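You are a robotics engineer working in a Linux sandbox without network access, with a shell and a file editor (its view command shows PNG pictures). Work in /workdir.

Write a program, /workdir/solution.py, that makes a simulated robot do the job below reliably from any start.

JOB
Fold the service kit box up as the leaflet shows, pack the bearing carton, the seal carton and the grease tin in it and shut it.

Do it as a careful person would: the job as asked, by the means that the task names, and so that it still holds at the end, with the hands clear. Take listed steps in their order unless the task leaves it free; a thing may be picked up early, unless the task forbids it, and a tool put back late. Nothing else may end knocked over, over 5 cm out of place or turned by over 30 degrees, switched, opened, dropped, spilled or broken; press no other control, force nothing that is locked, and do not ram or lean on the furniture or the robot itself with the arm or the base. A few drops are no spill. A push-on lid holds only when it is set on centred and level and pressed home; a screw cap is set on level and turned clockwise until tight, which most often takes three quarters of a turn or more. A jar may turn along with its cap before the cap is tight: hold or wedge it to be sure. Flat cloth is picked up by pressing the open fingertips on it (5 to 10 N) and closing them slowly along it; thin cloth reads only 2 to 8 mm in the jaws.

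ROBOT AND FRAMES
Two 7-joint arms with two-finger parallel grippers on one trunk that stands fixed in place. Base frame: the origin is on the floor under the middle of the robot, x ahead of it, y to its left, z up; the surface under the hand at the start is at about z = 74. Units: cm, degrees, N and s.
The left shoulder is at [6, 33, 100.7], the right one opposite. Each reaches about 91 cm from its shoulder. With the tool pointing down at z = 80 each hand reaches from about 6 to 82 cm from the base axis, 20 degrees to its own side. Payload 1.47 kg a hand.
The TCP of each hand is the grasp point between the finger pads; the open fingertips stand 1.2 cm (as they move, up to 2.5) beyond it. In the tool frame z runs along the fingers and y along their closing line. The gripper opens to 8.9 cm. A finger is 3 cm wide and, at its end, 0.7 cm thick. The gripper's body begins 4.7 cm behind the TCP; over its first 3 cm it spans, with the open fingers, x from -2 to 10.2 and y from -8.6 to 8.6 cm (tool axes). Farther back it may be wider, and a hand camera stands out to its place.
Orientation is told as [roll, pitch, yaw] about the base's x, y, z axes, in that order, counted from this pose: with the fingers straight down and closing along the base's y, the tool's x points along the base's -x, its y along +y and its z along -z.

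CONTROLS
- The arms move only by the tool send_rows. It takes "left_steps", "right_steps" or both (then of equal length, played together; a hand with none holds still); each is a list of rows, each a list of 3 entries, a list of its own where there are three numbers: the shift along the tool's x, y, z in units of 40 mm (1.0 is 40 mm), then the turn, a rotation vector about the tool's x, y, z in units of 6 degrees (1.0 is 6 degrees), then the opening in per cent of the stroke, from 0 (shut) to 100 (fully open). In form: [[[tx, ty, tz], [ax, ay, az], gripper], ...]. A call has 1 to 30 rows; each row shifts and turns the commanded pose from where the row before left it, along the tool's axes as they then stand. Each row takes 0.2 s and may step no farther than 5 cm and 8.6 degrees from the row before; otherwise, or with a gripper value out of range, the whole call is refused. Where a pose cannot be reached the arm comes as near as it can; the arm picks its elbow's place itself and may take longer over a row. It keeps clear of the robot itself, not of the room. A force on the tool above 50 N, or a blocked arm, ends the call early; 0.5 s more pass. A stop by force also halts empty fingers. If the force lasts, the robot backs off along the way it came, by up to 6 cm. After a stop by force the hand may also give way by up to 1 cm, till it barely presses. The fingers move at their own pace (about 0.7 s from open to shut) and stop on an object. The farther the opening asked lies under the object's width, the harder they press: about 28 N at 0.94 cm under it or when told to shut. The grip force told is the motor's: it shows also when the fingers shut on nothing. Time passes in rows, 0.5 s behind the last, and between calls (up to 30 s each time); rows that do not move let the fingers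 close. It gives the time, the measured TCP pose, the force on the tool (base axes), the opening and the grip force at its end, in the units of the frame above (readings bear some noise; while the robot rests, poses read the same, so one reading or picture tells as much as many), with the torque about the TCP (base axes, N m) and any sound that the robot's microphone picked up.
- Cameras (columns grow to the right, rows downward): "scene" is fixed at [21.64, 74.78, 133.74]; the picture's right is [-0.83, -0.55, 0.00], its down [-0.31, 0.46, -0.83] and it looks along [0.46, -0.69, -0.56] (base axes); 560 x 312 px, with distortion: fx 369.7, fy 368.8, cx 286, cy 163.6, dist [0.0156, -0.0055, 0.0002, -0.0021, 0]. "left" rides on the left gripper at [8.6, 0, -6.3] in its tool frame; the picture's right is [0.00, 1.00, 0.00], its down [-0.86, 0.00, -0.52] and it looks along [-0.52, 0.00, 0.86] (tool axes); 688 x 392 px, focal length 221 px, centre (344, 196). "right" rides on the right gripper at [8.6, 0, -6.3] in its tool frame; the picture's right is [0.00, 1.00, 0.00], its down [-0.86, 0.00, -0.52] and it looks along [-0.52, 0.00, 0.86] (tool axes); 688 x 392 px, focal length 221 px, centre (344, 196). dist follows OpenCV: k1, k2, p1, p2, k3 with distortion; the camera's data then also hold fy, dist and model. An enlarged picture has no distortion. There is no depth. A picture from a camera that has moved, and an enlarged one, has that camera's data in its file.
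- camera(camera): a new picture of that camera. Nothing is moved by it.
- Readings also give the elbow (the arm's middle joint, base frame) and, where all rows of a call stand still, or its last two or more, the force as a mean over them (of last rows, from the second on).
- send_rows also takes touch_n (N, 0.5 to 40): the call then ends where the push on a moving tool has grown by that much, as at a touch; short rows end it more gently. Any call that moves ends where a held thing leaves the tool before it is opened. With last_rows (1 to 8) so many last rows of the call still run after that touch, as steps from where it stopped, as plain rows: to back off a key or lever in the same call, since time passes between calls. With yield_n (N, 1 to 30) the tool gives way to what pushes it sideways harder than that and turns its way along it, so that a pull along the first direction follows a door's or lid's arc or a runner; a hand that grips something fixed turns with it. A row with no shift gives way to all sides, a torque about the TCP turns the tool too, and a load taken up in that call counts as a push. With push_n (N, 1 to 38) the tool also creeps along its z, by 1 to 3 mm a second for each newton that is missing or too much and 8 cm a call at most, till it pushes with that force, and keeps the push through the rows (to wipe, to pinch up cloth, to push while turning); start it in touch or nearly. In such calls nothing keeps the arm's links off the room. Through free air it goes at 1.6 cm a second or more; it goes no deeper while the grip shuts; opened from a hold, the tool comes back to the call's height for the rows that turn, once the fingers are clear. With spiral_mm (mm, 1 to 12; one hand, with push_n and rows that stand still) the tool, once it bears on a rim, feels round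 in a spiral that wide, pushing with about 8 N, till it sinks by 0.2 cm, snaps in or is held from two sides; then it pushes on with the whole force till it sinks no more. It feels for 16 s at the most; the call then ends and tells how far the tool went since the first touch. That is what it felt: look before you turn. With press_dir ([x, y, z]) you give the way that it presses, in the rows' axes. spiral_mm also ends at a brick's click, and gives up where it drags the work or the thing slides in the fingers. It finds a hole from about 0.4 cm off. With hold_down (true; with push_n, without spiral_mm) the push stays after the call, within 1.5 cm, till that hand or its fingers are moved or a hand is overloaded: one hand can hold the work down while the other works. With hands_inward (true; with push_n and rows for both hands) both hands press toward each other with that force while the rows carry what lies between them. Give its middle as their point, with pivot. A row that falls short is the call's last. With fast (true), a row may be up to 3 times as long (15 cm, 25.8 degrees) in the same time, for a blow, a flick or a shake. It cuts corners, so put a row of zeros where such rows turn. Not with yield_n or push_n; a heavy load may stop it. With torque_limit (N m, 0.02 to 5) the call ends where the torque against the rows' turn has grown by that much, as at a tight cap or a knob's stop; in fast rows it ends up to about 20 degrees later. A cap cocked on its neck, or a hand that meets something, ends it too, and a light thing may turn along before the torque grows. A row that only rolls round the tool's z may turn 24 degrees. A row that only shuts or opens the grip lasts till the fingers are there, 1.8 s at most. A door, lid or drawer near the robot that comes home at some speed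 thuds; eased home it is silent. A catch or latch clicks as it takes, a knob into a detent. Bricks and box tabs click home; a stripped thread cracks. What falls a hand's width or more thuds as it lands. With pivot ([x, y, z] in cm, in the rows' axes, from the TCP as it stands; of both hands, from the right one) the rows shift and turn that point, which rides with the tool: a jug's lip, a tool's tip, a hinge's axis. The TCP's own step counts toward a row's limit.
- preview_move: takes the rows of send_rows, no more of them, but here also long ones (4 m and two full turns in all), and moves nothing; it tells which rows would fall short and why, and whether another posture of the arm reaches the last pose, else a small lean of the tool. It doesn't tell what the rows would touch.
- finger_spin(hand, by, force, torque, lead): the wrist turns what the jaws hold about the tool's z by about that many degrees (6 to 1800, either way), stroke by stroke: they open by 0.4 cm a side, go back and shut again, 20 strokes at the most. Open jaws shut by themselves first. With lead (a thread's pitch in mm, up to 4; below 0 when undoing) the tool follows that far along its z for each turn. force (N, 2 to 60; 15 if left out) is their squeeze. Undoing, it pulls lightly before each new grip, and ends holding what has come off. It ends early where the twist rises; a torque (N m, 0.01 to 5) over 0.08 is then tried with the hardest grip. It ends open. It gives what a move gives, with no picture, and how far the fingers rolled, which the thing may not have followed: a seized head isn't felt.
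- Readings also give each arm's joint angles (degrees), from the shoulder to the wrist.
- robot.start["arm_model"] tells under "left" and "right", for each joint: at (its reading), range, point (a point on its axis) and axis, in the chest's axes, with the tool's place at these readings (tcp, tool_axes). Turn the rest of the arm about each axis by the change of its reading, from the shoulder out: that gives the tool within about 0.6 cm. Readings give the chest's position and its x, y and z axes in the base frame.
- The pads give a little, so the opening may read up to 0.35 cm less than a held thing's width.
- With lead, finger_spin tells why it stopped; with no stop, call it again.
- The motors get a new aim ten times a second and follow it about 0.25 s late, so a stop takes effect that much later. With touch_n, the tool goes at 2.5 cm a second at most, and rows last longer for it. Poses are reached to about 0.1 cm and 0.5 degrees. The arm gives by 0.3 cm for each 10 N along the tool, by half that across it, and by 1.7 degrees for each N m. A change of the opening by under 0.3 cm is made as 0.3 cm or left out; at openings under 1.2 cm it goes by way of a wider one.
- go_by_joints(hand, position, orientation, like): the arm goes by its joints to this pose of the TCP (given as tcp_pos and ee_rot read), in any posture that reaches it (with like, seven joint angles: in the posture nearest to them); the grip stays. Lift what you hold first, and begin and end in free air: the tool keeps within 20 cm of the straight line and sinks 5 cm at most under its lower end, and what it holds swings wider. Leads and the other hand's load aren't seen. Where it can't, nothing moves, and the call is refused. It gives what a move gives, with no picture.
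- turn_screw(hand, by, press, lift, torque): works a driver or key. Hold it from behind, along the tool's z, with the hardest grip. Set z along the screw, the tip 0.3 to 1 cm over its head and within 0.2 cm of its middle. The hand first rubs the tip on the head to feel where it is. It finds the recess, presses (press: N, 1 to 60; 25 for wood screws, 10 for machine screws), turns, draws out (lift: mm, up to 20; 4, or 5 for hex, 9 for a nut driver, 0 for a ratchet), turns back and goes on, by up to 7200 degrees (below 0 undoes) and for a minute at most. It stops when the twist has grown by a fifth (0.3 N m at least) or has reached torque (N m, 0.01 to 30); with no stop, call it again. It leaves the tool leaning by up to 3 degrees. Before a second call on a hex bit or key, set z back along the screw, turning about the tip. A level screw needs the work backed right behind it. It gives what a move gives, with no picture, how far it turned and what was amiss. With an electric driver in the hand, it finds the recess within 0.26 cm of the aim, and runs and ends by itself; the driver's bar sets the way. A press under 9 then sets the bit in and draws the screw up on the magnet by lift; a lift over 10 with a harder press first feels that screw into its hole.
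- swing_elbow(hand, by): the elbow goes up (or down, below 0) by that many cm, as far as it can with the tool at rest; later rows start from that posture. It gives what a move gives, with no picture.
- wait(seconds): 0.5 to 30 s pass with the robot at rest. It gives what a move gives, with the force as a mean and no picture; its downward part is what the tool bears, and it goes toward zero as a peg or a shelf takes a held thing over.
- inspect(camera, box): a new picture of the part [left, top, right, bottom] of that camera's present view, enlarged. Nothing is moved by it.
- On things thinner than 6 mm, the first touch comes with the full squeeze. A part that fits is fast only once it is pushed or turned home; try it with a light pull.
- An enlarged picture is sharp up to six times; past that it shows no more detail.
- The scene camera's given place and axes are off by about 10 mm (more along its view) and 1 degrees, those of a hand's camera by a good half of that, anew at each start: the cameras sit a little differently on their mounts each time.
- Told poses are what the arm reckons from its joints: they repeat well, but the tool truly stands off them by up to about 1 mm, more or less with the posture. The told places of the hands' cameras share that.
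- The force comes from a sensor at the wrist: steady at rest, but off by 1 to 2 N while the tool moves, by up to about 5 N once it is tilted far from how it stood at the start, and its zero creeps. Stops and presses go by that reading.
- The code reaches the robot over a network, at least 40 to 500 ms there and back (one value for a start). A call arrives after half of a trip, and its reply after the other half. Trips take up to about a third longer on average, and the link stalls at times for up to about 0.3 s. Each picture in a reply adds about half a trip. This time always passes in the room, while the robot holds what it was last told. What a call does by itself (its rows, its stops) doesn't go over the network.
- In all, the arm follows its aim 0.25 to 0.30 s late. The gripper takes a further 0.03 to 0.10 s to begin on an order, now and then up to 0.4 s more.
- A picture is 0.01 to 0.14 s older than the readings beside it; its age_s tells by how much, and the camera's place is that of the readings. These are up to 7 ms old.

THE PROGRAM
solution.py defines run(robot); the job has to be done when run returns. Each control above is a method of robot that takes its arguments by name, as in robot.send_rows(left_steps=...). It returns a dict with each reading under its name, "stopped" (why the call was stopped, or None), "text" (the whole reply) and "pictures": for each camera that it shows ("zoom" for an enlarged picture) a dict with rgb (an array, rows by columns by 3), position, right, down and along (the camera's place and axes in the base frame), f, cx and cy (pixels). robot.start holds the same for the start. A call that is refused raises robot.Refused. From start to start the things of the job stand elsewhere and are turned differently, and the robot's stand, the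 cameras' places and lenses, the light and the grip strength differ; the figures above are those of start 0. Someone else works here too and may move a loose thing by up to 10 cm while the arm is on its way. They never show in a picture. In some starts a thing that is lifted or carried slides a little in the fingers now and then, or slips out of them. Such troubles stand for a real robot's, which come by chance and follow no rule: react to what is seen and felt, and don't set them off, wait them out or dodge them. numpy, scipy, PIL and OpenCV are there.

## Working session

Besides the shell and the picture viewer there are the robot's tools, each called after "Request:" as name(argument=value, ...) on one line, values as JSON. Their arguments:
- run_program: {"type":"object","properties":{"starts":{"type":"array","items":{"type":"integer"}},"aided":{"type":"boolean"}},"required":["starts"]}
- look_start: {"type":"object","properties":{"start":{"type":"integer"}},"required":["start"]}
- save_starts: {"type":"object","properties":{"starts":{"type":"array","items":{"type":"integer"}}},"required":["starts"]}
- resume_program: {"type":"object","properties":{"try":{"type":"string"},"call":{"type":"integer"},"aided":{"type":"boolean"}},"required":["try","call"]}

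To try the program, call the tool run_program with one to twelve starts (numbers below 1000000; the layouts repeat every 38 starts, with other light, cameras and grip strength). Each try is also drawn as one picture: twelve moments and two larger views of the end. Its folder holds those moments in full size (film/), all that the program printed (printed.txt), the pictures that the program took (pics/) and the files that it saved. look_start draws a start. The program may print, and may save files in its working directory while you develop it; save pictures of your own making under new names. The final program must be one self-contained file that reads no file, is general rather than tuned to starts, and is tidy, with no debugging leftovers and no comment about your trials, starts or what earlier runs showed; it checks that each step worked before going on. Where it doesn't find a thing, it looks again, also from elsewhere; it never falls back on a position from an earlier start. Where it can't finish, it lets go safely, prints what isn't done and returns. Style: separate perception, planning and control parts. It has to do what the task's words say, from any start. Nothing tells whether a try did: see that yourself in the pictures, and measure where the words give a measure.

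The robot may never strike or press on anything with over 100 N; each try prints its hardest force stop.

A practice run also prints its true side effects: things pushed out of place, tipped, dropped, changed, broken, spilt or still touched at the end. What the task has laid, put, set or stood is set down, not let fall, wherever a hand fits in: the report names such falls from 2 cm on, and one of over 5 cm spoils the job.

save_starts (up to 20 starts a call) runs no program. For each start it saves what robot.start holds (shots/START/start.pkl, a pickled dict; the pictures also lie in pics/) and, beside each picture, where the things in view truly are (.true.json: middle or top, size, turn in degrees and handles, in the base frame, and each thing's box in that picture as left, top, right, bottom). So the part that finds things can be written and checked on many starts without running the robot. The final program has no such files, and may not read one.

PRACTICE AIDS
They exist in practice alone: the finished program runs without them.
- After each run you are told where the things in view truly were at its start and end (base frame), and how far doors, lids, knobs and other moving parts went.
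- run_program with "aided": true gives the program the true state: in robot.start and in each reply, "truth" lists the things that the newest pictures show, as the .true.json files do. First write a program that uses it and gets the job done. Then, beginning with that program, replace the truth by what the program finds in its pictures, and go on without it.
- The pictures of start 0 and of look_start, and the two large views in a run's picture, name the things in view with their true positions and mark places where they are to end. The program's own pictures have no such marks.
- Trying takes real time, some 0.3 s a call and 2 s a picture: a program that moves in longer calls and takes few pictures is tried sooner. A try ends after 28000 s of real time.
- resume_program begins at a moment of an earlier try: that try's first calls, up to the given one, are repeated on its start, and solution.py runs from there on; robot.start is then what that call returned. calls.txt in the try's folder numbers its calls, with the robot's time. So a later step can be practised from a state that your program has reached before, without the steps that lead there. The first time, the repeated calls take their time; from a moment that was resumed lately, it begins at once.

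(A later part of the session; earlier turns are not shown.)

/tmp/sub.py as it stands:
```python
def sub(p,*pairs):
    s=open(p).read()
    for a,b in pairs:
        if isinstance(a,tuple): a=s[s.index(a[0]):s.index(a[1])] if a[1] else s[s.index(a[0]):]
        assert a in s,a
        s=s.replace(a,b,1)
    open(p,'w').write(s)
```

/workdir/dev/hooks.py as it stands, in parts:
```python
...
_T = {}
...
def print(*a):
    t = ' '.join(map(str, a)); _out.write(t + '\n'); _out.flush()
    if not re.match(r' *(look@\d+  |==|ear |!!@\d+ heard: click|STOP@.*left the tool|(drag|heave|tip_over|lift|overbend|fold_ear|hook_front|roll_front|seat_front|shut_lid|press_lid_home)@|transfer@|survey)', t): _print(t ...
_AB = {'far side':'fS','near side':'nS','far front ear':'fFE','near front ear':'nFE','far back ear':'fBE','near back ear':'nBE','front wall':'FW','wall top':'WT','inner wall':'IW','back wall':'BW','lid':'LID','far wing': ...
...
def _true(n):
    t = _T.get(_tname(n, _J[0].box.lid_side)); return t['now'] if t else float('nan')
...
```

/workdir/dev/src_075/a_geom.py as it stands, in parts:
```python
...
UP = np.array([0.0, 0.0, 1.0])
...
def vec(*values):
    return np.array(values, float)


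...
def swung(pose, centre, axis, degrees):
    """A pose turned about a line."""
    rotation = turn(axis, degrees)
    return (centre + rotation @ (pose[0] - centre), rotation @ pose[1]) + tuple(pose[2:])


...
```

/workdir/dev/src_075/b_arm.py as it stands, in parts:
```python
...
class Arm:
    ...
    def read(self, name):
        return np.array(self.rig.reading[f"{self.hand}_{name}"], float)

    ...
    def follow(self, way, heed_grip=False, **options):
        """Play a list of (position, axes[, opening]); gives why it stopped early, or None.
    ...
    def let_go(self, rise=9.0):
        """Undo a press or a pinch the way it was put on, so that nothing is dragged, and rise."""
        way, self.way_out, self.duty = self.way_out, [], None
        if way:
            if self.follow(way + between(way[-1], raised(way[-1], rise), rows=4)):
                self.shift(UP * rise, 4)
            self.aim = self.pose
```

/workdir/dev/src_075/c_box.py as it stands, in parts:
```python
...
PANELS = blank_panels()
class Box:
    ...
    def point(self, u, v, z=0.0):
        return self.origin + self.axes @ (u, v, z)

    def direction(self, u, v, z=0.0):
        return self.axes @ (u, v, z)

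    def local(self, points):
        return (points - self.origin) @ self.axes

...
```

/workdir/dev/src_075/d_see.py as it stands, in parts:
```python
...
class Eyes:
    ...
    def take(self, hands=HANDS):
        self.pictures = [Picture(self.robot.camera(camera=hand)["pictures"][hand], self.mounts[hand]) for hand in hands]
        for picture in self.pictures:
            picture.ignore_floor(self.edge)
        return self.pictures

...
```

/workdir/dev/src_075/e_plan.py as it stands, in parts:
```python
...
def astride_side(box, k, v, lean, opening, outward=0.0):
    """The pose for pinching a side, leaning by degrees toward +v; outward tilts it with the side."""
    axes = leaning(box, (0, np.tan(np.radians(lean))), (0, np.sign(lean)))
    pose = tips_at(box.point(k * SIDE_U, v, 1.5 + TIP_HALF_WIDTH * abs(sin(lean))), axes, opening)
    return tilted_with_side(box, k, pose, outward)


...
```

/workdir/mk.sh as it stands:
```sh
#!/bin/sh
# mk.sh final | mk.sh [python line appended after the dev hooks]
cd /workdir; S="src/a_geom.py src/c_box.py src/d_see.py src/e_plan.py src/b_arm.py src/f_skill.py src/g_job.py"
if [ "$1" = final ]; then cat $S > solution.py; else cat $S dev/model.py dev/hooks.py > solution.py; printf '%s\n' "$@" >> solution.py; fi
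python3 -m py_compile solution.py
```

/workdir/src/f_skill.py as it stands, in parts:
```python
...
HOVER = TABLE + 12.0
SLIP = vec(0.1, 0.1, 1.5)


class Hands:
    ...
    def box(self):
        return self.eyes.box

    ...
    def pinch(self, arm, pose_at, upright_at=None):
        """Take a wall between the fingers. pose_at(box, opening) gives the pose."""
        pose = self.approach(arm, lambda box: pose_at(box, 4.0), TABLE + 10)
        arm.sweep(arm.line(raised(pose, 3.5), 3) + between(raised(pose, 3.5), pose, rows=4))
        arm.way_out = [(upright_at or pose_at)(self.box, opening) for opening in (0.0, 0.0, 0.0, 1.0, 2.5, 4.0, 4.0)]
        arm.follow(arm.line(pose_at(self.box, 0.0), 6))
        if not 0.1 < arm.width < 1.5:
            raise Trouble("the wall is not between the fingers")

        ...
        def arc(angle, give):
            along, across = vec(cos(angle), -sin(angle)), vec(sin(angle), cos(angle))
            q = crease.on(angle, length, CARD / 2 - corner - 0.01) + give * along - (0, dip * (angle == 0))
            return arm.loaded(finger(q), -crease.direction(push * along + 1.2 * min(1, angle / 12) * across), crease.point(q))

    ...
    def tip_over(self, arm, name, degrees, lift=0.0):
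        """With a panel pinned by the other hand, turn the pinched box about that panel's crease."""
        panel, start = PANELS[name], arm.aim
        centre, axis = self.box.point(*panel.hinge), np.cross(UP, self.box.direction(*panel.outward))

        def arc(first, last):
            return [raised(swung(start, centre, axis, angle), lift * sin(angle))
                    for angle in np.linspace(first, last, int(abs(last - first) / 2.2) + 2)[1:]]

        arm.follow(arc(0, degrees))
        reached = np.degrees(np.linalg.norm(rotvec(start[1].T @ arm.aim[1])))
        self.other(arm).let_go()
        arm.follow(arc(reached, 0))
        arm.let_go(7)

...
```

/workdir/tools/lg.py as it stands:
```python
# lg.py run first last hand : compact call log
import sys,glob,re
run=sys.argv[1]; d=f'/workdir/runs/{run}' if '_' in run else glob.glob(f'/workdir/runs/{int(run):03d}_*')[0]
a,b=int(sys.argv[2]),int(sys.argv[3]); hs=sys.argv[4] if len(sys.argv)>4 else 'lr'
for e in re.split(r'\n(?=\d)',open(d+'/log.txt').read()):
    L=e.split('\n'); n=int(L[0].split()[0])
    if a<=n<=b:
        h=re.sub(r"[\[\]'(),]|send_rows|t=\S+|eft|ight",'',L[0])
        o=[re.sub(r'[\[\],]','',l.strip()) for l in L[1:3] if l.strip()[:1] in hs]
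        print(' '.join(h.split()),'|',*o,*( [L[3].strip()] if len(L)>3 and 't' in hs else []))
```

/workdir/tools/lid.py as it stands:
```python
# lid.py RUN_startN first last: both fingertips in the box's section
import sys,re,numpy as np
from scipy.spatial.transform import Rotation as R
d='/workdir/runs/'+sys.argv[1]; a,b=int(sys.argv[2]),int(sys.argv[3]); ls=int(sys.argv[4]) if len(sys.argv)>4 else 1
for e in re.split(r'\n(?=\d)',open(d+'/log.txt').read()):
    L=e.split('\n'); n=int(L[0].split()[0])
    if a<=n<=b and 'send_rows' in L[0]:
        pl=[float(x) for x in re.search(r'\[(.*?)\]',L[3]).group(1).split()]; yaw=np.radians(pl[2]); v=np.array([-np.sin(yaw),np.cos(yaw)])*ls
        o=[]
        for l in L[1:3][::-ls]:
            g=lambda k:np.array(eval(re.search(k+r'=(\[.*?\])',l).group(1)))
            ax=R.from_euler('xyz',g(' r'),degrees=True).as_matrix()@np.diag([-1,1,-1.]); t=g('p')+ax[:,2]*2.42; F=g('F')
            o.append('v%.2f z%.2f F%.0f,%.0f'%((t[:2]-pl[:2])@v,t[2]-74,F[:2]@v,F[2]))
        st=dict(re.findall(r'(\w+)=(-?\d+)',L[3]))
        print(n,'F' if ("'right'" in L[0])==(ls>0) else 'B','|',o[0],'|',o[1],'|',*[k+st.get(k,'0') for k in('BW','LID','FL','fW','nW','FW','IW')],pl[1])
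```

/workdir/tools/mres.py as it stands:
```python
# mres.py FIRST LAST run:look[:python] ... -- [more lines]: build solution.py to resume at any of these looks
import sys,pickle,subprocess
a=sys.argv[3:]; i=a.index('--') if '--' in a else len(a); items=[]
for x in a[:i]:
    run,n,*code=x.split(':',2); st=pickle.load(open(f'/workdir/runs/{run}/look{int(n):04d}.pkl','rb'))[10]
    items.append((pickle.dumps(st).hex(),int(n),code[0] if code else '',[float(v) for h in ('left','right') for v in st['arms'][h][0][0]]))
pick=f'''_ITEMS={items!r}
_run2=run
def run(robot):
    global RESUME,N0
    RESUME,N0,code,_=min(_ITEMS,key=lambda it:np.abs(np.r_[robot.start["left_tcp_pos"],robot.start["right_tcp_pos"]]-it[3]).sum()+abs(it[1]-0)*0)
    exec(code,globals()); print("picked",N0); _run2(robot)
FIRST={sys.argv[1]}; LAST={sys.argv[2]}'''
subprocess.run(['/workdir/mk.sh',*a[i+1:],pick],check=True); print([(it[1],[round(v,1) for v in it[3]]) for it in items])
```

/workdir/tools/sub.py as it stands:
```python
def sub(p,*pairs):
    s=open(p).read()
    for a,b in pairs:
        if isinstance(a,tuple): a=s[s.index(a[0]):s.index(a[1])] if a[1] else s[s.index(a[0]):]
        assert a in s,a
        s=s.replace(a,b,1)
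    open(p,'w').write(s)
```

```bash
cd /workdir; python3 tools/lg.py 075_start90 401 414 lr | cut -c1-260; echo; python3 tools/lg.py 075_start96 407 419 lr | cut -c1-260; grep -h "^tip_over.* FL " runs/07[15]*/dev.txt runs/067*/dev.txt | sed 's/.*FL=//' | tr '\n' ' '
```

```text
401 r 5 | l p=53.38 24.84 93.96 r=0.1 0.1 -89.9 F=-0.6 -0.2 0.6 w=8.85 j=9 4 1 117 0 59 100 r p=51.75 -25.02 77.23 r=-19.3 0.0 176.8 F=-0.1 0.6 -0.6 w=0.0 j=-21 20 26 132 22 30 -13
402 r 6 touch_n 3.0 stopped in row 4 r hand: the force on the tool changed by as muc | l p=53.38 24.84 93.96 r=0.1 0.1 -89.9 F=-0.5 -0.1 0.4 w=8.85 j=9 4 1 117 0 59 100 r p=51.75 -25.03 76.71 r=-19.3 0.0 176.7 F=-0.4 0.1 0.2 w=0.0 j=-21 21 26 132 22 29 -13
403 r 4 | l p=53.36 24.84 93.97 r=0.1 0.1 -89.9 F=-0.7 -0.2 0.4 w=8.85 j=9 4 1 117 0 59 100 r p=51.75 -25.03 76.58 r=-19.3 -0.1 176.7 F=-0.8 -0.7 20.9 w=0.0 j=-21 21 26 132 22 29 -13
404 r 2 push_n np.float6421.489522887938413 | l p=53.36 24.85 93.97 r=0.1 0.1 -89.9 F=-0.5 -0.3 0.4 w=8.85 j=9 4 1 117 0 59 100 r p=51.75 -25.04 76.58 r=-19.3 0.0 176.7 F=0.1 0.2 22.5 w=0.0 j=-21 21 26 132 22 29 -13
406 l 2 | l p=53.36 24.81 93.93 r=0.2 0.0 -89.9 F=-0.3 -0.2 0.8 w=4.02 j=9 4 1 117 0 59 100 r p=51.75 -25.04 76.57 r=-19.4 0.0 176.7 F=-0.9 0.1 25.1 w=0.0 j=-21 21 26 132 22 29 -13
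407 go_by_joints l 0 | l p=44.29 6.02 83.95 r=0.1 -20.0 -93.3 F=-0.3 0.1 0.7 w=4.02 j=6 8 25 135 28 32 93 r p=51.75 -25.04 76.57 r=-19.4 0.0 176.7 F=-0.4 0.8 25.0 w=0.0 j=-21 21 26 132 22 29 -13
408 l 7 | l p=44.32 6.04 78.27 r=0.0 -20.1 -93.3 F=-0.7 -0.1 1.2 w=4.02 j=6 17 25 136 30 23 90 r p=51.75 -25.04 76.57 r=-19.4 0.0 176.7 F=-1.0 0.1 25.1 w=0.0 j=-21 21 26 132 22 29 -13
409 l 6 | l p=44.3 6.05 78.29 r=-0.1 -20.1 -93.2 F=-2.2 -1.2 0.8 w=0.31 j=7 16 25 136 30 23 90 r p=51.75 -25.04 76.57 r=-19.4 0.0 176.7 F=-1.1 0.1 24.9 w=0.0 j=-21 21 26 132 22 29 -13
410 l 20 | l p=43.75 -4.27 96.38 r=0.0 23.2 -93.3 F=-1.1 -1.6 -2.6 w=0.27 j=38 28 18 81 -22 92 145 r p=51.75 -25.04 76.59 r=-19.4 0.0 176.7 F=-1.2 0.1 25.2 w=0.0 j=-21 21 26 132 22 29 -13
411 r 10 stopped in row 3 r hand: the force on the tool passed its limit | l p=43.76 -4.09 96.45 r=-0.1 23.4 -93.1 F=-1.5 3.0 2.5 w=0.27 j=38 27 17 81 -22 92 145 r p=51.8 -25.21 76.81 r=-19.3 0.3 176.5 F=-0.3 -0.8 2.7 w=0.0 j=-21 21 26 132 22 29 -13
412 r 4 | l p=43.8 -4.19 96.34 r=-0.1 23.0 -93.3 F=-0.2 -0.1 0.1 w=0.27 j=38 27 18 82 -22 91 145 r p=51.72 -25.06 85.62 r=-19.3 0.3 176.6 F=-0.4 0.1 -1.2 w=0.0 j=-23 8 26 130 23 43 -11
413 l 20 | l p=44.33 6.32 78.3 r=0.1 -19.6 -93.1 F=-0.4 -0.5 0.4 w=0.27 j=8 16 23 136 30 23 89 r p=51.76 -25.05 85.65 r=-19.3 0.2 176.6 F=-0.3 0.0 -1.0 w=0.0 j=-23 8 26 130 23 43 -11
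414 l 11 | l p=44.36 6.25 85.24 r=0.1 -19.6 -93.1 F=-0.8 -0.4 1.0 w=4.02 j=8 5 22 135 28 34 94 r p=51.76 -25.05 85.65 r=-19.3 0.2 176.6 F=-0.3 0.2 -0.8 w=0.0 j=-23 8 26 130 23 43 -11

407 l 5 | l p=55.01 24.76 77.26 r=19.2 -0.1 -179.8 F=0.2 0.0 0.1 w=0.0 j=-22 26 26 124 15 33 -10 r p=55.04 -25.12 93.99 r=0.1 0.0 89.9 F=0.5 -0.3 0.2 w=8.87 j=10 7 -1 114 0 60 99
408 l 6 touch_n 3.0 stopped in row 4 l hand: the force on the tool changed by as much | l p=55.03 24.79 76.74 r=19.2 0.0 -179.8 F=-0.2 0.1 0.5 w=0.0 j=-22 26 26 124 15 32 -10 r p=55.05 -25.12 93.99 r=0.1 0.0 89.9 F=0.3 -0.2 0.2 w=8.87 j=10 7 -1 114 0 60 99
409 l 4 | l p=55.02 24.8 76.62 r=19.1 0.1 -179.8 F=0.1 -0.4 21.3 w=0.0 j=-22 27 26 124 15 32 -10 r p=55.02 -25.14 94.0 r=0.1 0.0 89.9 F=0.3 -0.3 0.2 w=8.87 j=10 7 -1 114 0 60 99
410 l 2 push_n np.float6421.641163106899498 | l p=55.02 24.8 76.61 r=19.2 0.1 -179.8 F=-1.0 -0.3 24.0 w=0.0 j=-22 27 26 124 15 32 -10 r p=55.01 -25.14 94.01 r=0.1 0.0 89.9 F=0.2 -0.3 0.3 w=8.87 j=10 7 -1 114 0 60 99
412 r 2 | l p=55.02 24.8 76.61 r=19.2 0.1 -179.8 F=-1.1 -0.2 24.1 w=0.0 j=-22 27 26 124 15 32 -10 r p=55.05 -25.17 94.0 r=0.0 0.0 89.8 F=0.2 -0.2 0.0 w=4.05 j=10 7 -1 114 0 60 99
413 go_by_joints r 0 | l p=55.02 24.8 76.61 r=19.1 0.2 -179.8 F=-0.5 0.7 23.9 w=0.0 j=-22 27 26 124 15 32 -10 r p=45.95 -5.8 84.03 r=0.1 -19.8 90.1 F=0.4 -0.4 0.1 w=4.05 j=4 10 26 133 26 32 98
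414 r 7 | l p=55.02 24.8 76.61 r=19.1 0.2 -179.8 F=-0.6 0.8 24.4 w=0.0 j=-22 27 26 124 15 32 -10 r p=45.97 -5.85 78.3 r=0.1 -19.8 90.2 F=0.5 -0.3 0.0 w=4.05 j=5 18 25 133 26 22 95
415 r 6 | l p=55.02 24.8 76.61 r=19.1 0.2 -179.7 F=-0.5 0.7 23.8 w=0.0 j=-22 27 26 124 15 32 -10 r p=45.96 -5.85 78.31 r=0.2 -19.8 90.1 F=-1.0 1.1 0.1 w=0.32 j=5 18 25 133 26 22 95
416 r 20 stopped in row 13 l hand: the force on the tool passed its limit | l p=55.05 24.41 76.78 r=19.2 0.1 -179.9 F=-1.7 1.0 5.4 w=0.0 j=-22 26 26 124 15 32 -10 r p=46.06 -2.57 89.43 r=0.7 5.4 89.6 F=-0.7 -3.4 1.5 w=0.32 j=24 14 16 112 -9 59 135
417 l 10 | l p=54.99 24.7 86.14 r=19.5 0.1 -179.7 F=0.1 -0.1 -0.2 w=0.0 j=-24 14 28 122 18 46 -9 r p=46.03 -2.35 89.34 r=0.7 5.0 89.7 F=0.4 -0.5 -0.4 w=0.29 j=24 14 16 112 -8 59 135
418 r 12 | l p=54.99 24.69 86.1 r=19.6 0.0 -179.7 F=0.0 0.1 -0.1 w=0.0 j=-24 14 28 122 18 46 -9 r p=45.95 -5.53 78.31 r=-0.4 -20.2 90.1 F=0.3 -0.9 3.1 w=0.29 j=6 18 25 134 28 21 94
419 r 11 | l p=55.0 24.7 86.09 r=19.6 0.0 -179.7 F=0.2 0.3 -0.1 w=0.0 j=-24 14 28 122 18 46 -9 r p=45.82 -5.49 85.1 r=0.0 -20.4 90.0 F=0.4 -0.3 0.1 w=4.01 j=6 8 24 133 27 33 98
19  18  18  14  18  16  18  20  13  17  16  17  16  18  17  18  12  18  18  19  7  4  13  19  19  18  19  19  16  18  18  21  17  18  
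```

```bash
cd /workdir; ls runs/075_start90 | grep -v "^look"; cat runs/075_start90/printed.txt | tail -5 | cut -c1-250; grep -n "^41[01]\b" runs/075_start90/calls.txt | cut -c1-400; grep -h "passed its limit" runs/06[457]*/dev.txt runs/07[15]*/dev.txt | wc -l; for f in runs/06[457]*/dev.txt runs/07[15]*/dev.txt; do grep -A3 "passed its limit" $f | grep -v "^  " | grep "@" | head -2 | cut -c1-30 | sed "s|^|$(echo $f | cut -c6-17) |"; done
```

```text
calls.txt
dev.txt
film
film.png
log.txt
pics
printed.txt
solution.py
table.pkl
   STOP@411 stopped in row 3 (right hand): the force on the tool passed its limit at 50 N (the readings are from after the
The box is folded, packed and shut.
end fS=90 nS=89 fFE=90 nFE=90 fBE=89 nBE=89 FW=89 WT=93 IW=86 BW=88 LID=95 fW=102 nW=101 FL=84 cpu 25
410:410 796.1 s send_rows
411:411 797.3 s send_rows
13
064_start1/d tip_over@468 FL 43  | FL=11 
065_start17/ roll_front@347  | fS=89 nS=88 
065_start17/ roll_front@433  | fS=88 nS=86 
065_start3/d tip_over@413 FL 43  | FL=14 
065_start3/d lift@434 nW 4  | nW=43 
065_start5/d tip_over@351 nW 37 1  | nW=5 
071_start98/ tip_over@432 FL 43  | FL=16 
075_start90/ tip_over@414 FL 43  | FL=18 
075_start92/ tip_over@470 FL 43  | FL=12 
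075_start94/ shut_lid@670  | fS=89 nS=90 fF
075_start94/ press_lid_home@674 3.59 | fS=8
075_start96/ tip_over@419 FL 43  | FL=7 
075_start96/ lift@440 nW 4  | nW=43 
```

```bash
cd /workdir; python3 tools/lg.py 075_start96 503 510 lr | cut -c1-260; python3 tools/lg.py 075_start96 479 485 lr | cut -c1-260; python3 tools/lg.py 075_start92 465 470 lr | cut -c1-260; python3 tools/lid.py 075_start94 655 670 2>&1 | cut -c1-200; cat > dev/g1.py <<'E'
def _roll(j):
    arm, holder = j.front, j.back
    j.pinch(arm, lambda box, opening: astride_side(box, -1, 0, -20, opening))
    panel, start = PANELS["flap"], arm.aim
    centre, axis = j.box.point(*panel.hinge), np.cross(UP, j.box.direction(*panel.outward))
    for a in range(0, 44, 4):
        st = arm.follow([swung(start, centre, axis, a + d) for d in (2, 4)])
        j.eyes.take([holder.hand])
        print(a + 4, (arm.force @ j.box.axes).round(1), (holder.force @ j.box.axes).round(1), j.box.local(holder.tip).round(2), ' '.join(f"{_AB[n]}={_true(n):.1f}" for n in ('back wall', 'lid', 'flap')), j.box.local(np.array(_T['lid flap']['centre'])).round(2), bool(st))
E
python3 tools/mres.py 9 9 075_start96:411 -- "$(cat dev/g1.py)" "SETUP=_roll"
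```

```text
503 r 2 | l p=55.74 24.68 76.59 r=19.4 -0.1 -179.8 F=0.3 0.8 22.8 w=0.0 j=-21 28 25 122 15 33 -10 r p=55.04 -24.53 94.02 r=0.0 0.0 90.0 F=0.7 -0.6 0.0 w=4.05 j=8 7 2 113 0 60 100
504 go_by_joints r 0 | l p=55.74 24.68 76.59 r=19.4 -0.1 -179.8 F=0.8 0.5 22.5 w=0.0 j=-21 28 25 122 15 33 -10 r p=46.58 -6.05 83.99 r=0.0 -20.1 90.2 F=0.7 -0.3 0.3 w=4.05 j=4 10 25 132 26 32 97
505 r 7 | l p=55.74 24.68 76.59 r=19.4 -0.1 -179.8 F=0.5 0.7 22.6 w=0.0 j=-21 28 25 122 15 33 -10 r p=46.61 -6.05 78.22 r=0.1 -20.1 90.1 F=0.6 -0.6 0.1 w=4.05 j=5 19 25 132 26 22 94
506 r 6 | l p=55.74 24.68 76.59 r=19.4 -0.1 -179.8 F=0.3 0.8 22.9 w=0.0 j=-21 28 25 122 15 33 -10 r p=46.65 -6.09 78.26 r=0.2 -20.0 90.0 F=0.1 -3.0 0.2 w=0.32 j=5 19 25 132 26 23 94
507 r 20 stopped in row 18 l hand: the force on the tool passed its limit | l p=55.73 24.65 76.85 r=19.5 0.0 -179.7 F=-0.4 1.1 3.4 w=0.0 j=-21 27 25 122 15 33 -11 r p=46.68 1.2 94.06 r=0.0 16.1 89.8 F=0.6 -2.2 1.3 w=0.32 j=33 23 15 91 -17 79 142
508 l 10 | l p=55.77 24.5 86.14 r=19.4 -0.4 -179.8 F=-0.1 -0.2 -1.0 w=0.0 j=-22 16 26 119 17 47 -8 r p=46.67 1.3 93.92 r=0.0 15.7 89.8 F=0.5 -0.8 -0.1 w=0.29 j=33 23 15 92 -17 79 142
509 r 17 | l p=55.76 24.5 86.14 r=19.4 -0.4 -179.8 F=0.1 0.1 -0.8 w=0.0 j=-22 16 26 119 17 47 -8 r p=46.54 -5.86 78.22 r=-0.1 -20.0 90.4 F=0.3 -0.3 0.5 w=0.29 j=7 19 24 132 27 23 94
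510 r 11 | l p=55.77 24.5 86.14 r=19.4 -0.5 -179.8 F=0.3 0.0 -0.9 w=0.0 j=-22 16 26 119 17 47 -8 r p=46.54 -5.88 85.17 r=0.3 -20.3 90.1 F=0.7 -0.4 0.0 w=4.01 j=6 9 23 131 26 34 97
479 r 7 | l p=55.11 25.2 76.62 r=19.0 0.3 180.0 F=0.5 0.7 23.8 w=0.0 j=-22 27 26 124 14 32 -11 r p=45.89 -5.4 78.26 r=0.0 -20.2 90.0 F=0.5 -0.5 -0.1 w=4.01 j=5 19 26 133 26 22 95
480 r 6 | l p=55.11 25.19 76.62 r=19.0 0.3 180.0 F=0.4 0.6 23.9 w=0.0 j=-22 27 26 124 14 32 -11 r p=45.9 -5.32 78.27 r=0.2 -20.2 89.8 F=-1.0 1.4 0.1 w=0.32 j=5 19 26 133 26 22 95
481 r 20 stopped in row 9 r hand: the held thing l the tool; the comma | l p=55.11 25.19 76.62 r=19.0 0.2 -180.0 F=0.6 0.3 23.3 w=0.0 j=-22 27 26 124 14 32 -11 r p=45.93 -2.7 86.86 r=0.1 -1.7 89.8 F=0.5 -0.8 0.0 w=0.0 j=21 13 16 119 -3 48 129
482 r 11 | l p=55.11 25.19 76.62 r=19.0 0.3 -180.0 F=0.4 0.2 24.1 w=0.0 j=-22 27 26 124 14 32 -11 r p=45.97 4.95 96.33 r=0.0 22.9 89.7 F=0.8 -0.8 0.0 w=0.0 j=40 33 15 73 -21 94 146
483 l 10 | l p=54.98 25.14 86.16 r=19.2 0.1 -180.0 F=0.0 -0.4 -0.5 w=0.0 j=-24 14 28 122 18 46 -10 r p=46.0 4.98 96.32 r=0.1 22.8 89.7 F=0.5 -0.6 0.1 w=0.0 j=40 32 15 73 -21 94 146
484 r 20 | l p=54.93 25.13 86.2 r=19.3 0.1 -180.0 F=0.3 -0.1 -0.9 w=0.0 j=-24 14 28 122 18 46 -10 r p=46.4 -5.06 80.63 r=-0.9 -19.9 90.4 F=-11.7 -3.5 46.3 w=0.0 j=8 16 24 132 26 25 96
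485 r 11 | l p=54.99 25.12 86.13 r=19.3 0.1 -180.0 F=0.3 0.2 -0.7 w=0.0 j=-24 14 28 122 18 46 -10 r p=45.94 -5.42 85.21 r=-0.1 -19.8 89.8 F=0.5 -0.5 0.0 w=4.01 j=7 8 23 132 26 33 99
465 l 7 | l p=46.0 5.31 78.27 r=0.0 -20.1 -89.2 F=-0.6 -0.6 0.5 w=4.0 j=5 19 26 133 26 21 96 r p=55.45 -25.14 76.65 r=-19.1 0.2 -179.3 F=0.3 0.6 24.8 w=0.0 j=-22 27 26 123 14 33 -11
466 l 6 | l p=45.95 5.33 78.28 r=-0.1 -20.1 -89.3 F=-2.1 -0.5 0.4 w=0.28 j=5 19 26 133 26 21 96 r p=55.44 -25.13 76.65 r=-19.1 0.2 -179.3 F=0.8 0.8 24.2 w=0.0 j=-22 27 26 123 14 33 -11
467 l 20 stopped in row 17 r hand: the force on the tool passed its limit | l p=46.22 -0.73 93.0 r=-0.6 14.3 -89.0 F=-0.8 2.7 2.1 w=0.32 j=31 21 16 95 -15 76 142 r p=55.45 -24.92 76.86 r=-19.4 0.3 -179.2 F=-1.4 0.0 4.0 w=0.0 j=-22 27 26 123 15 33 -12
468 r 10 | l p=46.07 -1.05 92.96 r=-0.5 13.9 -89.1 F=-0.6 -0.5 0.2 w=0.28 j=31 21 16 95 -15 76 142 r p=55.38 -25.04 86.08 r=-19.2 -0.2 -179.3 F=-0.1 0.6 -0.9 w=0.0 j=-24 15 27 120 17 47 -10
469 l 16 | l p=45.86 5.03 78.34 r=0.2 -20.1 -89.3 F=-0.5 -0.7 -0.3 w=0.28 j=7 19 24 133 27 21 96 r p=55.4 -25.03 86.11 r=-19.3 -0.2 -179.3 F=-0.2 0.5 -0.8 w=0.0 j=-24 15 27 120 17 47 -10
470 l 11 | l p=45.87 5.08 85.26 r=0.3 -20.1 -89.2 F=-1.1 -0.8 -0.2 w=4.0 j=7 8 24 132 26 32 99 r p=55.41 -25.03 86.11 r=-19.3 -0.2 -179.3 F=-0.1 0.5 -0.7 w=0.0 j=-24 15 27 120 17 47 -10
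655 F | v-3.64 z5.89 F-4,11 | v8.59 z4.23 F4,0 | BW91 LID69 FL95 fW100 nW101 FW89 IW87 5.42
656 B | v-3.64 z5.89 F-4,11 | v8.59 z4.22 F4,0 | BW91 LID69 FL95 fW100 nW101 FW89 IW87 5.42
657 F | v-3.63 z5.87 F-5,13 | v8.59 z4.21 F4,0 | BW91 LID69 FL95 fW100 nW101 FW89 IW87 5.42
658 F | v-3.55 z5.64 F-5,12 | v8.54 z4.22 F3,0 | BW91 LID73 FL99 fW100 nW101 FW89 IW87 5.44
659 F | v-3.46 z5.37 F-4,11 | v8.50 z4.24 F3,0 | BW91 LID78 FL101 fW100 nW101 FW89 IW87 5.44
660 F | v-3.44 z5.28 F-5,14 | v8.59 z4.20 F4,0 | BW91 LID80 FL100 fW100 nW101 FW89 IW87 5.44
661 F | v-3.43 z5.24 F-6,17 | v8.63 z4.18 F5,0 | BW91 LID80 FL99 fW100 nW101 FW89 IW87 5.44
662 F | v-3.42 z5.13 F-7,20 | v8.71 z4.19 F5,0 | BW91 LID82 FL97 fW100 nW101 FW89 IW87 5.45
663 B | v-3.34 z4.60 F1,2 | v9.34 z4.67 F1,1 | BW90 LID92 FL88 fW100 nW101 FW89 IW87 5.45
664 B | v-3.38 z4.61 F1,1 | v9.00 z9.58 F-0,0 | BW89 LID93 FL87 fW100 nW101 FW89 IW87 5.46
665 F | v-3.26 z4.60 F1,1 | v9.00 z9.55 F-0,0 | BW89 LID94 FL86 fW100 nW101 FW89 IW87 5.46
666 F | v-3.25 z4.58 F1,4 | v9.00 z9.56 F-0,0 | BW89 LID94 FL86 fW100 nW101 FW89 IW87 5.46
667 F | v-3.21 z4.55 F-0,7 | v8.95 z9.56 F-0,0 | BW89 LID94 FL86 fW100 nW101 FW89 IW87 5.5
668 F | v-3.20 z4.53 F-2,12 | v8.95 z9.57 F-0,0 | BW89 LID94 FL86 fW100 nW101 FW89 IW87 5.5
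669 F | v-3.13 z4.52 F-2,16 | v8.95 z9.58 F-0,0 | BW90 LID92 FL88 fW100 nW101 FW89 IW87 5.5
670 F | v-3.19 z5.07 F1,0 | v8.96 z9.56 F-0,0 | BW88 LID94 FL86 fW100 nW101 FW89 IW87 5.5
[(411, [54.4, 24.8, 75.4, 55.1, -25.1, 94.0])]
```

Request:
resume_program(try="075_start96", call=411, aided=true)

```text
start 96: the program ran to its end; ended at 824 s after 26 calls; force stops 0; side effects: kit box flap is still touched; kit box left side is still touched; picture: runs/083_start96/film.png
truly, at the start (base frame, cm): service kit box middle [59.9, 4.1, 74.1], turned 5.0 degrees; bearing carton middle [64.0, -21.9, 74.8], turned 121.0 degrees; service kit box inside top [59.8, 4.3, 74.3], turned 5.0 degrees; seal carton middle [49.8, -37.8, 74.8], turned -164.0 degrees; grease tin middle [63.7, 40.3, 74.9], turned 123.0 degrees; service kit box left back ear middle [47.9, 13.0, 74.1], turned to 0.0 degrees (shut 90.0, open 0.0); service kit box left lid wing middle [47.9, 23.0, 74.1], turned to 0.0 degrees (shut 90.0, open 0.0); service kit box left side middle [48.8, 3.1, 74.1], turned to 0.0 degrees (shut 90.0, open 0.0); service kit box back wall middle [58.9, 14.2, 74.1], turned to -0.0 degrees (shut 90.0, open 0.0); service kit box lid middle [58.0, 23.7, 74.1], turned to 0.0 degrees (shut 90.0, open 0.0); service kit box left front ear middle [49.8, -7.0, 74.1], turned to 0.0 degrees (shut 90.0, open 0.0); service kit box lid flap middle [57.2, 32.7, 74.1], turned to 0.0 degrees (shut 90.0, open 0.0); service kit box inner wall middle [61.2, -10.3, 74.1], turned to 0.0 degrees (shut 90.0, open 0.0); service kit box wall top middle [61.0, -8.1, 74.1], turned to 0.0 degrees (shut 90.0, open 0.0); service kit box right lid wing middle [68.1, 24.9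, 74.1], turned to 0.0 degrees (shut 90.0, open 0.0); service kit box front wall middle [60.8, -5.9, 74.1], turned to -0.0 degrees (shut 90.0, open 0.0)
truly, at the end (base frame, cm): service kit box middle [55.0, 2.5, 93.1], turned 0.0 degrees; bearing carton middle [64.3, -35.9, 74.8], turned 120.0 degrees; service kit box inside top [55.0, 2.7, 93.1], turned 0.0 degrees; seal carton middle [49.8, -37.8, 74.8], turned -164.0 degrees; service kit box left side middle [45.9, 3.9, 94.5], turned to 89.9 degrees (shut 90.0, open 0.0); service kit box lid flap middle [55.1, 23.6, 74.1], turned to 43.6 degrees (shut 90.0, open 0.0); service kit box left front ear middle [48.2, -1.8, 99.9], turned to 89.5 degrees (shut 90.0, open 0.0); service kit box lid middle [55.0, 16.6, 79.4], turned to 1.9 degrees (shut 90.0, open 0.0); service kit box left back ear middle [48.1, 9.6, 88.9], turned to 83.9 degrees (shut 90.0, open 0.0); service kit box inner wall middle [55.0, -1.5, 99.7], turned to 88.5 degrees (shut 90.0, open 0.0); service kit box wall top middle [55.0, -0.5, 101.3], turned to 90.5 degrees (shut 90.0, open 0.0); service kit box front wall middle [55.0, -2.0, 100.2], turned to 89.2 degrees (shut 90.0, open 0.0); service kit box left lid wing middle [45.0, 17.0, 79.5], turned to 13.4 degrees (shut 90.0, open 0.0); service kit box right lid wing middle [65.1, 17.0, 79.5], turned to 13.4 degrees (shut 90.0, open 0.0); service kit box back wall middle [55.0, 9.7, 86.1], turned to -1.3 degrees (shut 90.0, open 0.0); service kit box right side middle [64.2, 3.8, 94.5], turned to 90.4 degrees (shut 90.0, open 0.0)
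truly, parts that move: service kit box left back ear turns from 90 (shut) to 0 (open) degrees: 0 at the start, -78.9 to 158 on the way, 83.9 at the end; service kit box left lid wing turns from 90 (shut) to 0 (open) degrees: 0 at the start, 0 to 32.4 on the way, 13.4 at the end; service kit box left side turns from 90 (shut) to 0 (open) degrees: 0 at the start, 0 to 160.7 on the way, 89.9 at the end; service kit box back wall turns from 90 (shut) to 0 (open) degrees: -0 at the start, -1.9 to 12.7 on the way, -1.3 at the end; service kit box lid turns from 90 (shut) to 0 (open) degrees: 0 at the start, 0 to 2.3 on the way, 1.9 at the end; service kit box left front ear turns from 90 (shut) to 0 (open) degrees: 0 at the start, -78.9 to 158 on the way, 89.5 at the end; service kit box lid flap turns from 90 (shut) to 0 (open) degrees: 0 at the start, -0.1 to 43.6 on the way, 43.6 at the end; service kit box inner wall turns from 90 (shut) to 0 (open) degrees: 0 at the start, 0 to 109 on the way, 88.5 at the end
picked 411
4 [-0.1  1.3 -0.9] [-0.3  0.6 23.3] [-1.000e-02  2.898e+01  3.200e-01] BW=-1.0 LID=0.5 FL=4.1 [ 0.05 28.6   0.1 ] False
8 [ 1.   0.1 -0.8] [-0.4  0.6 24. ] [-1.000e-02  2.898e+01  3.200e-01] BW=-1.0 LID=0.9 FL=7.8 [ 0.05 28.6   0.1 ] False
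12 [ 1.6 -1.7 -0.8] [-0.4  0.6 23.7] [-1.000e-02  2.897e+01  3.200e-01] BW=-1.4 LID=1.4 FL=11.7 [ 0.05 28.6   0.1 ] False
16 [ 0.3 -1.2 -1.2] [-0.4  0.5 23.8] [-1.000e-02  2.897e+01  3.200e-01] BW=-1.4 LID=1.9 FL=15.5 [ 0.05 28.6   0.1 ] False
20 [-0.3 -2.4 -0.7] [-0.1  0.3 23.4] [-1.000e-02  2.897e+01  3.200e-01] BW=-1.7 LID=2.3 FL=19.4 [ 0.05 28.6   0.1 ] False
24 [-0.1 -1.9 -0.7] [-0.5  0.4 24. ] [-1.000e-02  2.897e+01  3.200e-01] BW=-1.7 LID=2.2 FL=23.5 [ 0.05 28.6   0.1 ] False
28 [-0.  -1.1 -1.1] [-0.3  0.3 24. ] [-1.000e-02  2.897e+01  3.200e-01] BW=-1.6 LID=2.1 FL=27.5 [ 0.05 28.6   0.1 ] False
32 [-0.4 -2.4 -0.4] [ 0.2  0.2 23.1] [-1.000e-02  2.897e+01  3.200e-01] BW=-1.9 LID=2.0 FL=31.7 [ 0.05 28.6   0.1 ] False
36 [ 1.6 -2.9  0. ] [ 0.2  0.1 23.3] [-1.000e-02  2.897e+01  3.200e-01] BW=-1.8 LID=2.0 FL=35.6 [ 0.05 28.6   0.1 ] False
40 [-0.7 -3.7  1. ] [-0.4  0.5 24. ] [-1.000e-02  2.897e+01  3.200e-01] BW=-1.8 LID=1.9 FL=39.7 [ 0.05 28.6   0.1 ] False
44 [-0.  -3.7  2.1] [-0.1  0.4 23.8] [-1.000e-02  2.897e+01  3.200e-01] BW=-1.3 LID=1.9 FL=43.6 [ 0.05 28.6   0.1 ] False
The box is folded, packed and shut.
end nS=90 fFE=90 nFE=90 fBE=83 nBE=84 FW=89 WT=90 IW=88 fW=13 nW=13 FL=44 cpu 2
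```

```bash
cd /workdir; for f in runs/06[2-7]*/dev.txt runs/07[15]*/dev.txt; do python3 - $f <<'E'
import sys,re
L=open(sys.argv[1]).read().split('\n'); o=[]
for i,l in enumerate(L):
    if 'left the tool' in l:
        n=next((x for x in L[i:] if re.match(r'\w+@',x)),'')
        if not n.startswith('roll_front'): o.append(re.search(r'@\d+',l).group(0)+':'+n.split('|')[0].strip().replace(' ','_'))
if o: print(sys.argv[1][5:-8],*o)
E
done | cut -c1-200; python3 tools/mres.py 9 9 075_start96:493 -- "SETUP=lambda j: None"
```

```text
062_start0 @557:tip_over@561_BW_60
062_start4 @563:transfer@566_s_0_False @614:transfer@617_g_0_False
063_start53 @522:transfer@524_b_-2
063_start61 @635:transfer@637_b_3 @698:transfer@700_g_3
063_start9 @34:transfer@36_g
064_start30 @378:tip_over@382_FL_43
065_start13 @416:tip_over@420_FL_43
065_start5 @599:transfer@602_g_-1
065_start7 @20:transfer@23_b
065_start8 @430:tip_over@434_FL_43 @534:tip_over@538_BW_60 @633:transfer@636_g_1
067_start17 @35:transfer@38_g @571:transfer@574_s_-1
067_start31 @374:tip_over@378_nW_37_1
067_start34 @634:transfer@637_s_0
067_start4 @35:transfer@38_s
071_start77 @283:tip_over@287_FW_48
071_start79 @20:transfer@23_g
075_start87 @527:transfer@530_b_0
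075_start92 @578:transfer@581_b_1
075_start93 @566:transfer@569_s_4
075_start96 @481:tip_over@485_FL_43
[(493, [55.1, 27.5, 94.0, 55.1, -24.5, 94.0])]
```

Request:
resume_program(try="075_start96", call=493, aided=true)

```text
start 96: the program ran to its end; ended at 976 s after 0 calls; force stops 1, the hardest at 50 N; side effects: none; picture: runs/084_start96/film.png
truly, at the start (base frame, cm): service kit box middle [59.9, 4.1, 74.1], turned 5.0 degrees; bearing carton middle [64.0, -21.9, 74.8], turned 121.0 degrees; service kit box inside top [59.8, 4.3, 74.3], turned 5.0 degrees; seal carton middle [49.8, -37.8, 74.8], turned -164.0 degrees; grease tin middle [63.7, 40.3, 74.9], turned 123.0 degrees; service kit box left back ear middle [47.9, 13.0, 74.1], turned to 0.0 degrees (shut 90.0, open 0.0); service kit box left lid wing middle [47.9, 23.0, 74.1], turned to 0.0 degrees (shut 90.0, open 0.0); service kit box left side middle [48.8, 3.1, 74.1], turned to 0.0 degrees (shut 90.0, open 0.0); service kit box back wall middle [58.9, 14.2, 74.1], turned to -0.0 degrees (shut 90.0, open 0.0); service kit box lid middle [58.0, 23.7, 74.1], turned to 0.0 degrees (shut 90.0, open 0.0); service kit box left front ear middle [49.8, -7.0, 74.1], turned to 0.0 degrees (shut 90.0, open 0.0); service kit box lid flap middle [57.2, 32.7, 74.1], turned to 0.0 degrees (shut 90.0, open 0.0); service kit box inner wall middle [61.2, -10.3, 74.1], turned to 0.0 degrees (shut 90.0, open 0.0); service kit box wall top middle [61.0, -8.1, 74.1], turned to 0.0 degrees (shut 90.0, open 0.0); service kit box right lid wing middle [68.1, 24.9, 74.1], turned to 0.0 degrees (shut 90.0, open 0.0); service kit box front wall middle [60.8, -5.9, 74.1], turned to -0.0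 degrees (shut 90.0, open 0.0)
truly, at the end (base frame, cm): service kit box middle [55.1, -4.5, 74.1], turned 0.0 degrees; bearing carton middle [64.3, -35.9, 74.8], turned 120.0 degrees; service kit box inside top [55.1, -4.4, 74.3], turned 0.0 degrees; seal carton middle [49.8, -37.8, 74.8], turned -164.0 degrees; service kit box lid flap middle [55.1, 24.1, 74.8], turned to 26.1 degrees (shut 90.0, open 0.0); service kit box wall top middle [55.1, -12.4, 78.0], turned to 90.3 degrees (shut 90.0, open 0.0); service kit box front wall middle [55.1, -12.7, 76.1], turned to 89.2 degrees (shut 90.0, open 0.0); service kit box inner wall middle [55.1, -12.0, 76.1], turned to 88.7 degrees (shut 90.0, open 0.0); service kit box left front ear middle [48.3, -12.4, 76.0], turned to 89.5 degrees (shut 90.0, open 0.0); service kit box lid middle [55.1, 15.1, 74.2], turned to -0.2 degrees (shut 90.0, open 0.0); service kit box left lid wing middle [46.7, 15.4, 75.6], turned to 101.5 degrees (shut 90.0, open 0.0); service kit box right lid wing middle [63.5, 15.4, 75.6], turned to 100.1 degrees (shut 90.0, open 0.0); service kit box left side middle [45.9, -4.5, 76.1], turned to 90.3 degrees (shut 90.0, open 0.0); service kit box right side middle [64.2, -4.5, 76.1], turned to 90.4 degrees (shut 90.0, open 0.0); service kit box back wall middle [55.1, 5.5, 74.2], turned to 0.1 degrees (shut 90.0, open 0.0); service kit box right back ear middle [62.1, 3.6, 76.0], turned to 82.8 degrees (shut 90.0, open 0.0)
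truly, parts that move: service kit box left back ear turns from 90 (shut) to 0 (open) degrees: 0 at the start, 0 to 84.2 on the way, 83.7 at the end; service kit box left lid wing turns from 90 (shut) to 0 (open) degrees: 0 at the start, 0 to 172 on the way, 101.5 at the end; service kit box left side turns from 90 (shut) to 0 (open) degrees: 0 at the start, 0 to 91 on the way, 90.3 at the end; service kit box back wall turns from 90 (shut) to 0 (open) degrees: -0 at the start, -2.1 to 1.9 on the way, 0.1 at the end; service kit box lid turns from 90 (shut) to 0 (open) degrees: 0 at the start, -0.4 to 2.4 on the way, -0.2 at the end; service kit box left front ear turns from 90 (shut) to 0 (open) degrees: 0 at the start, 0 to 89.5 on the way, 89.5 at the end; service kit box lid flap turns from 90 (shut) to 0 (open) degrees: 0 at the start, -0.1 to 53 on the way, 26.1 at the end; service kit box inner wall turns from 90 (shut) to 0 (open) degrees: 0 at the start, 0 to 88.7 on the way, 88.7 at the end
picked 493
The box is folded, packed and shut.
end fS=90 nS=90 nFE=90 fBE=83 FW=89 WT=90 IW=89 fW=100 nW=102 FL=26 cpu 1
```

```bash
cd /workdir; python3 - <<'E'
exec(open('/workdir/tools/sub.py').read())
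sub('src/f_skill.py',
('''        arm.follow(arc(reached, 0))
        arm.let_go(7)''','''        if arm.width > LEAST_CARD:
            arm.follow(arc(reached, 0), heed_grip=True)
        if arm.width <= LEAST_CARD:
            arm.way_out = [arm.aim]
        arm.let_go(7)'''),
('if not 0.1 < arm.width < 1.5','if not LEAST_CARD < arm.width < 1.5'),
('SLIP = vec(0.1, 0.1, 1.5)\n','SLIP = vec(0.1, 0.1, 1.5)\nLEAST_CARD = 0.1\n'))
E
cat > dev/g1.py <<'E'
def _roll(j):
    arm, holder = j.front, j.back
    j.pinch(arm, lambda box, opening: astride_side(box, -1, 0, -20, opening))
    j.tip_over(arm, "flap", 43)
E
python3 tools/mres.py 9 9 075_start96:411 -- "$(cat dev/g1.py)" "SETUP=_roll"
```

```text
[(411, [54.4, 24.8, 75.4, 55.1, -25.1, 94.0])]
```

Request:
resume_program(try="075_start96", call=411, aided=true)

```text
start 96: the program ran to its end; ended at 821 s after 8 calls; force stops 0; side effects: none; picture: runs/085_start96/film.png
truly, at the start (base frame, cm): service kit box middle [59.9, 4.1, 74.1], turned 5.0 degrees; bearing carton middle [64.0, -21.9, 74.8], turned 121.0 degrees; service kit box inside top [59.8, 4.3, 74.3], turned 5.0 degrees; seal carton middle [49.8, -37.8, 74.8], turned -164.0 degrees; grease tin middle [63.7, 40.3, 74.9], turned 123.0 degrees; service kit box left back ear middle [47.9, 13.0, 74.1], turned to 0.0 degrees (shut 90.0, open 0.0); service kit box left lid wing middle [47.9, 23.0, 74.1], turned to 0.0 degrees (shut 90.0, open 0.0); service kit box left side middle [48.8, 3.1, 74.1], turned to 0.0 degrees (shut 90.0, open 0.0); service kit box back wall middle [58.9, 14.2, 74.1], turned to -0.0 degrees (shut 90.0, open 0.0); service kit box lid middle [58.0, 23.7, 74.1], turned to 0.0 degrees (shut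 90.0, open 0.0); service kit box left front ear middle [49.8, -7.0, 74.1], turned to 0.0 degrees (shut 90.0, open 0.0); service kit box lid flap middle [57.2, 32.7, 74.1], turned to 0.0 degrees (shut 90.0, open 0.0); service kit box inner wall middle [61.2, -10.3, 74.1], turned to 0.0 degrees (shut 90.0, open 0.0); service kit box wall top middle [61.0, -8.1, 74.1], turned to 0.0 degrees (shut 90.0, open 0.0); service kit box right lid wing middle [68.1, 24.9, 74.1], turned to 0.0 degrees (shut 90.0, open 0.0); service kit box front wall middle [60.8, -5.9, 74.1], turned to -0.0 degrees (shut 90.0, open 0.0)
truly, at the end (base frame, cm): service kit box middle [55.2, -5.3, 74.2], turned 0.0 degrees; bearing carton middle [64.3, -35.9, 74.8], turned 120.0 degrees; service kit box inside top [55.2, -5.1, 74.3], turned 0.0 degrees; seal carton middle [49.8, -37.8, 74.8], turned -164.0 degrees; service kit box left side middle [46.0, -5.3, 76.1], turned to 90.6 degrees (shut 90.0, open 0.0); service kit box lid flap middle [55.1, 23.4, 74.6], turned to 19.2 degrees (shut 90.0, open 0.0); service kit box left front ear middle [48.4, -13.1, 76.0], turned to 89.5 degrees (shut 90.0, open 0.0); service kit box left back ear middle [48.2, 2.8, 76.0], turned to 83.8 degrees (shut 90.0, open 0.0); service kit box wall top middle [55.2, -13.1, 78.0], turned to 90.3 degrees (shut 90.0, open 0.0); service kit box inner wall middle [55.2, -12.7, 76.1], turned to 88.6 degrees (shut 90.0, open 0.0); service kit box front wall middle [55.2, -13.4, 76.1], turned to 89.2 degrees (shut 90.0, open 0.0); service kit box lid middle [55.1, 14.4, 74.1], turned to 0.1 degrees (shut 90.0, open 0.0); service kit box back wall middle [55.1, 4.8, 74.2], turned to -0.1 degrees (shut 90.0, open 0.0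); service kit box left lid wing middle [45.0, 14.6, 74.5], turned to 13.4 degrees (shut 90.0, open 0.0); service kit box right lid wing middle [65.2, 14.6, 74.5], turned to 13.3 degrees (shut 90.0, open 0.0); service kit box right side middle [64.3, -5.2, 76.1], turned to 90.4 degrees (shut 90.0, open 0.0)
truly, parts that move: service kit box left back ear turns from 90 (shut) to 0 (open) degrees: 0 at the start, 0 to 84.2 on the way, 83.8 at the end; service kit box left lid wing turns from 90 (shut) to 0 (open) degrees: 0 at the start, 0 to 13.4 on the way, 13.4 at the end; service kit box left side turns from 90 (shut) to 0 (open) degrees: 0 at the start, 0 to 90.8 on the way, 90.6 at the end; service kit box back wall turns from 90 (shut) to 0 (open) degrees: -0 at the start, -1.6 to 1.7 on the way, -0.1 at the end; service kit box lid turns from 90 (shut) to 0 (open) degrees: 0 at the start, 0 to 1.8 on the way, 0.1 at the end; service kit box left front ear turns from 90 (shut) to 0 (open) degrees: 0 at the start, 0 to 89.5 on the way, 89.5 at the end; service kit box lid flap turns from 90 (shut) to 0 (open) degrees: 0 at the start, -0.1 to 43.3 on the way, 19.2 at the end; service kit box inner wall turns from 90 (shut) to 0 (open) degrees: 0 at the start, 0 to 88.6 on the way, 88.6 at the end
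picked 411
The box is folded, packed and shut.
end fS=90 nS=91 nFE=90 fBE=83 nBE=84 FW=89 WT=90 IW=89 fW=13 nW=13 FL=19 cpu 1
```

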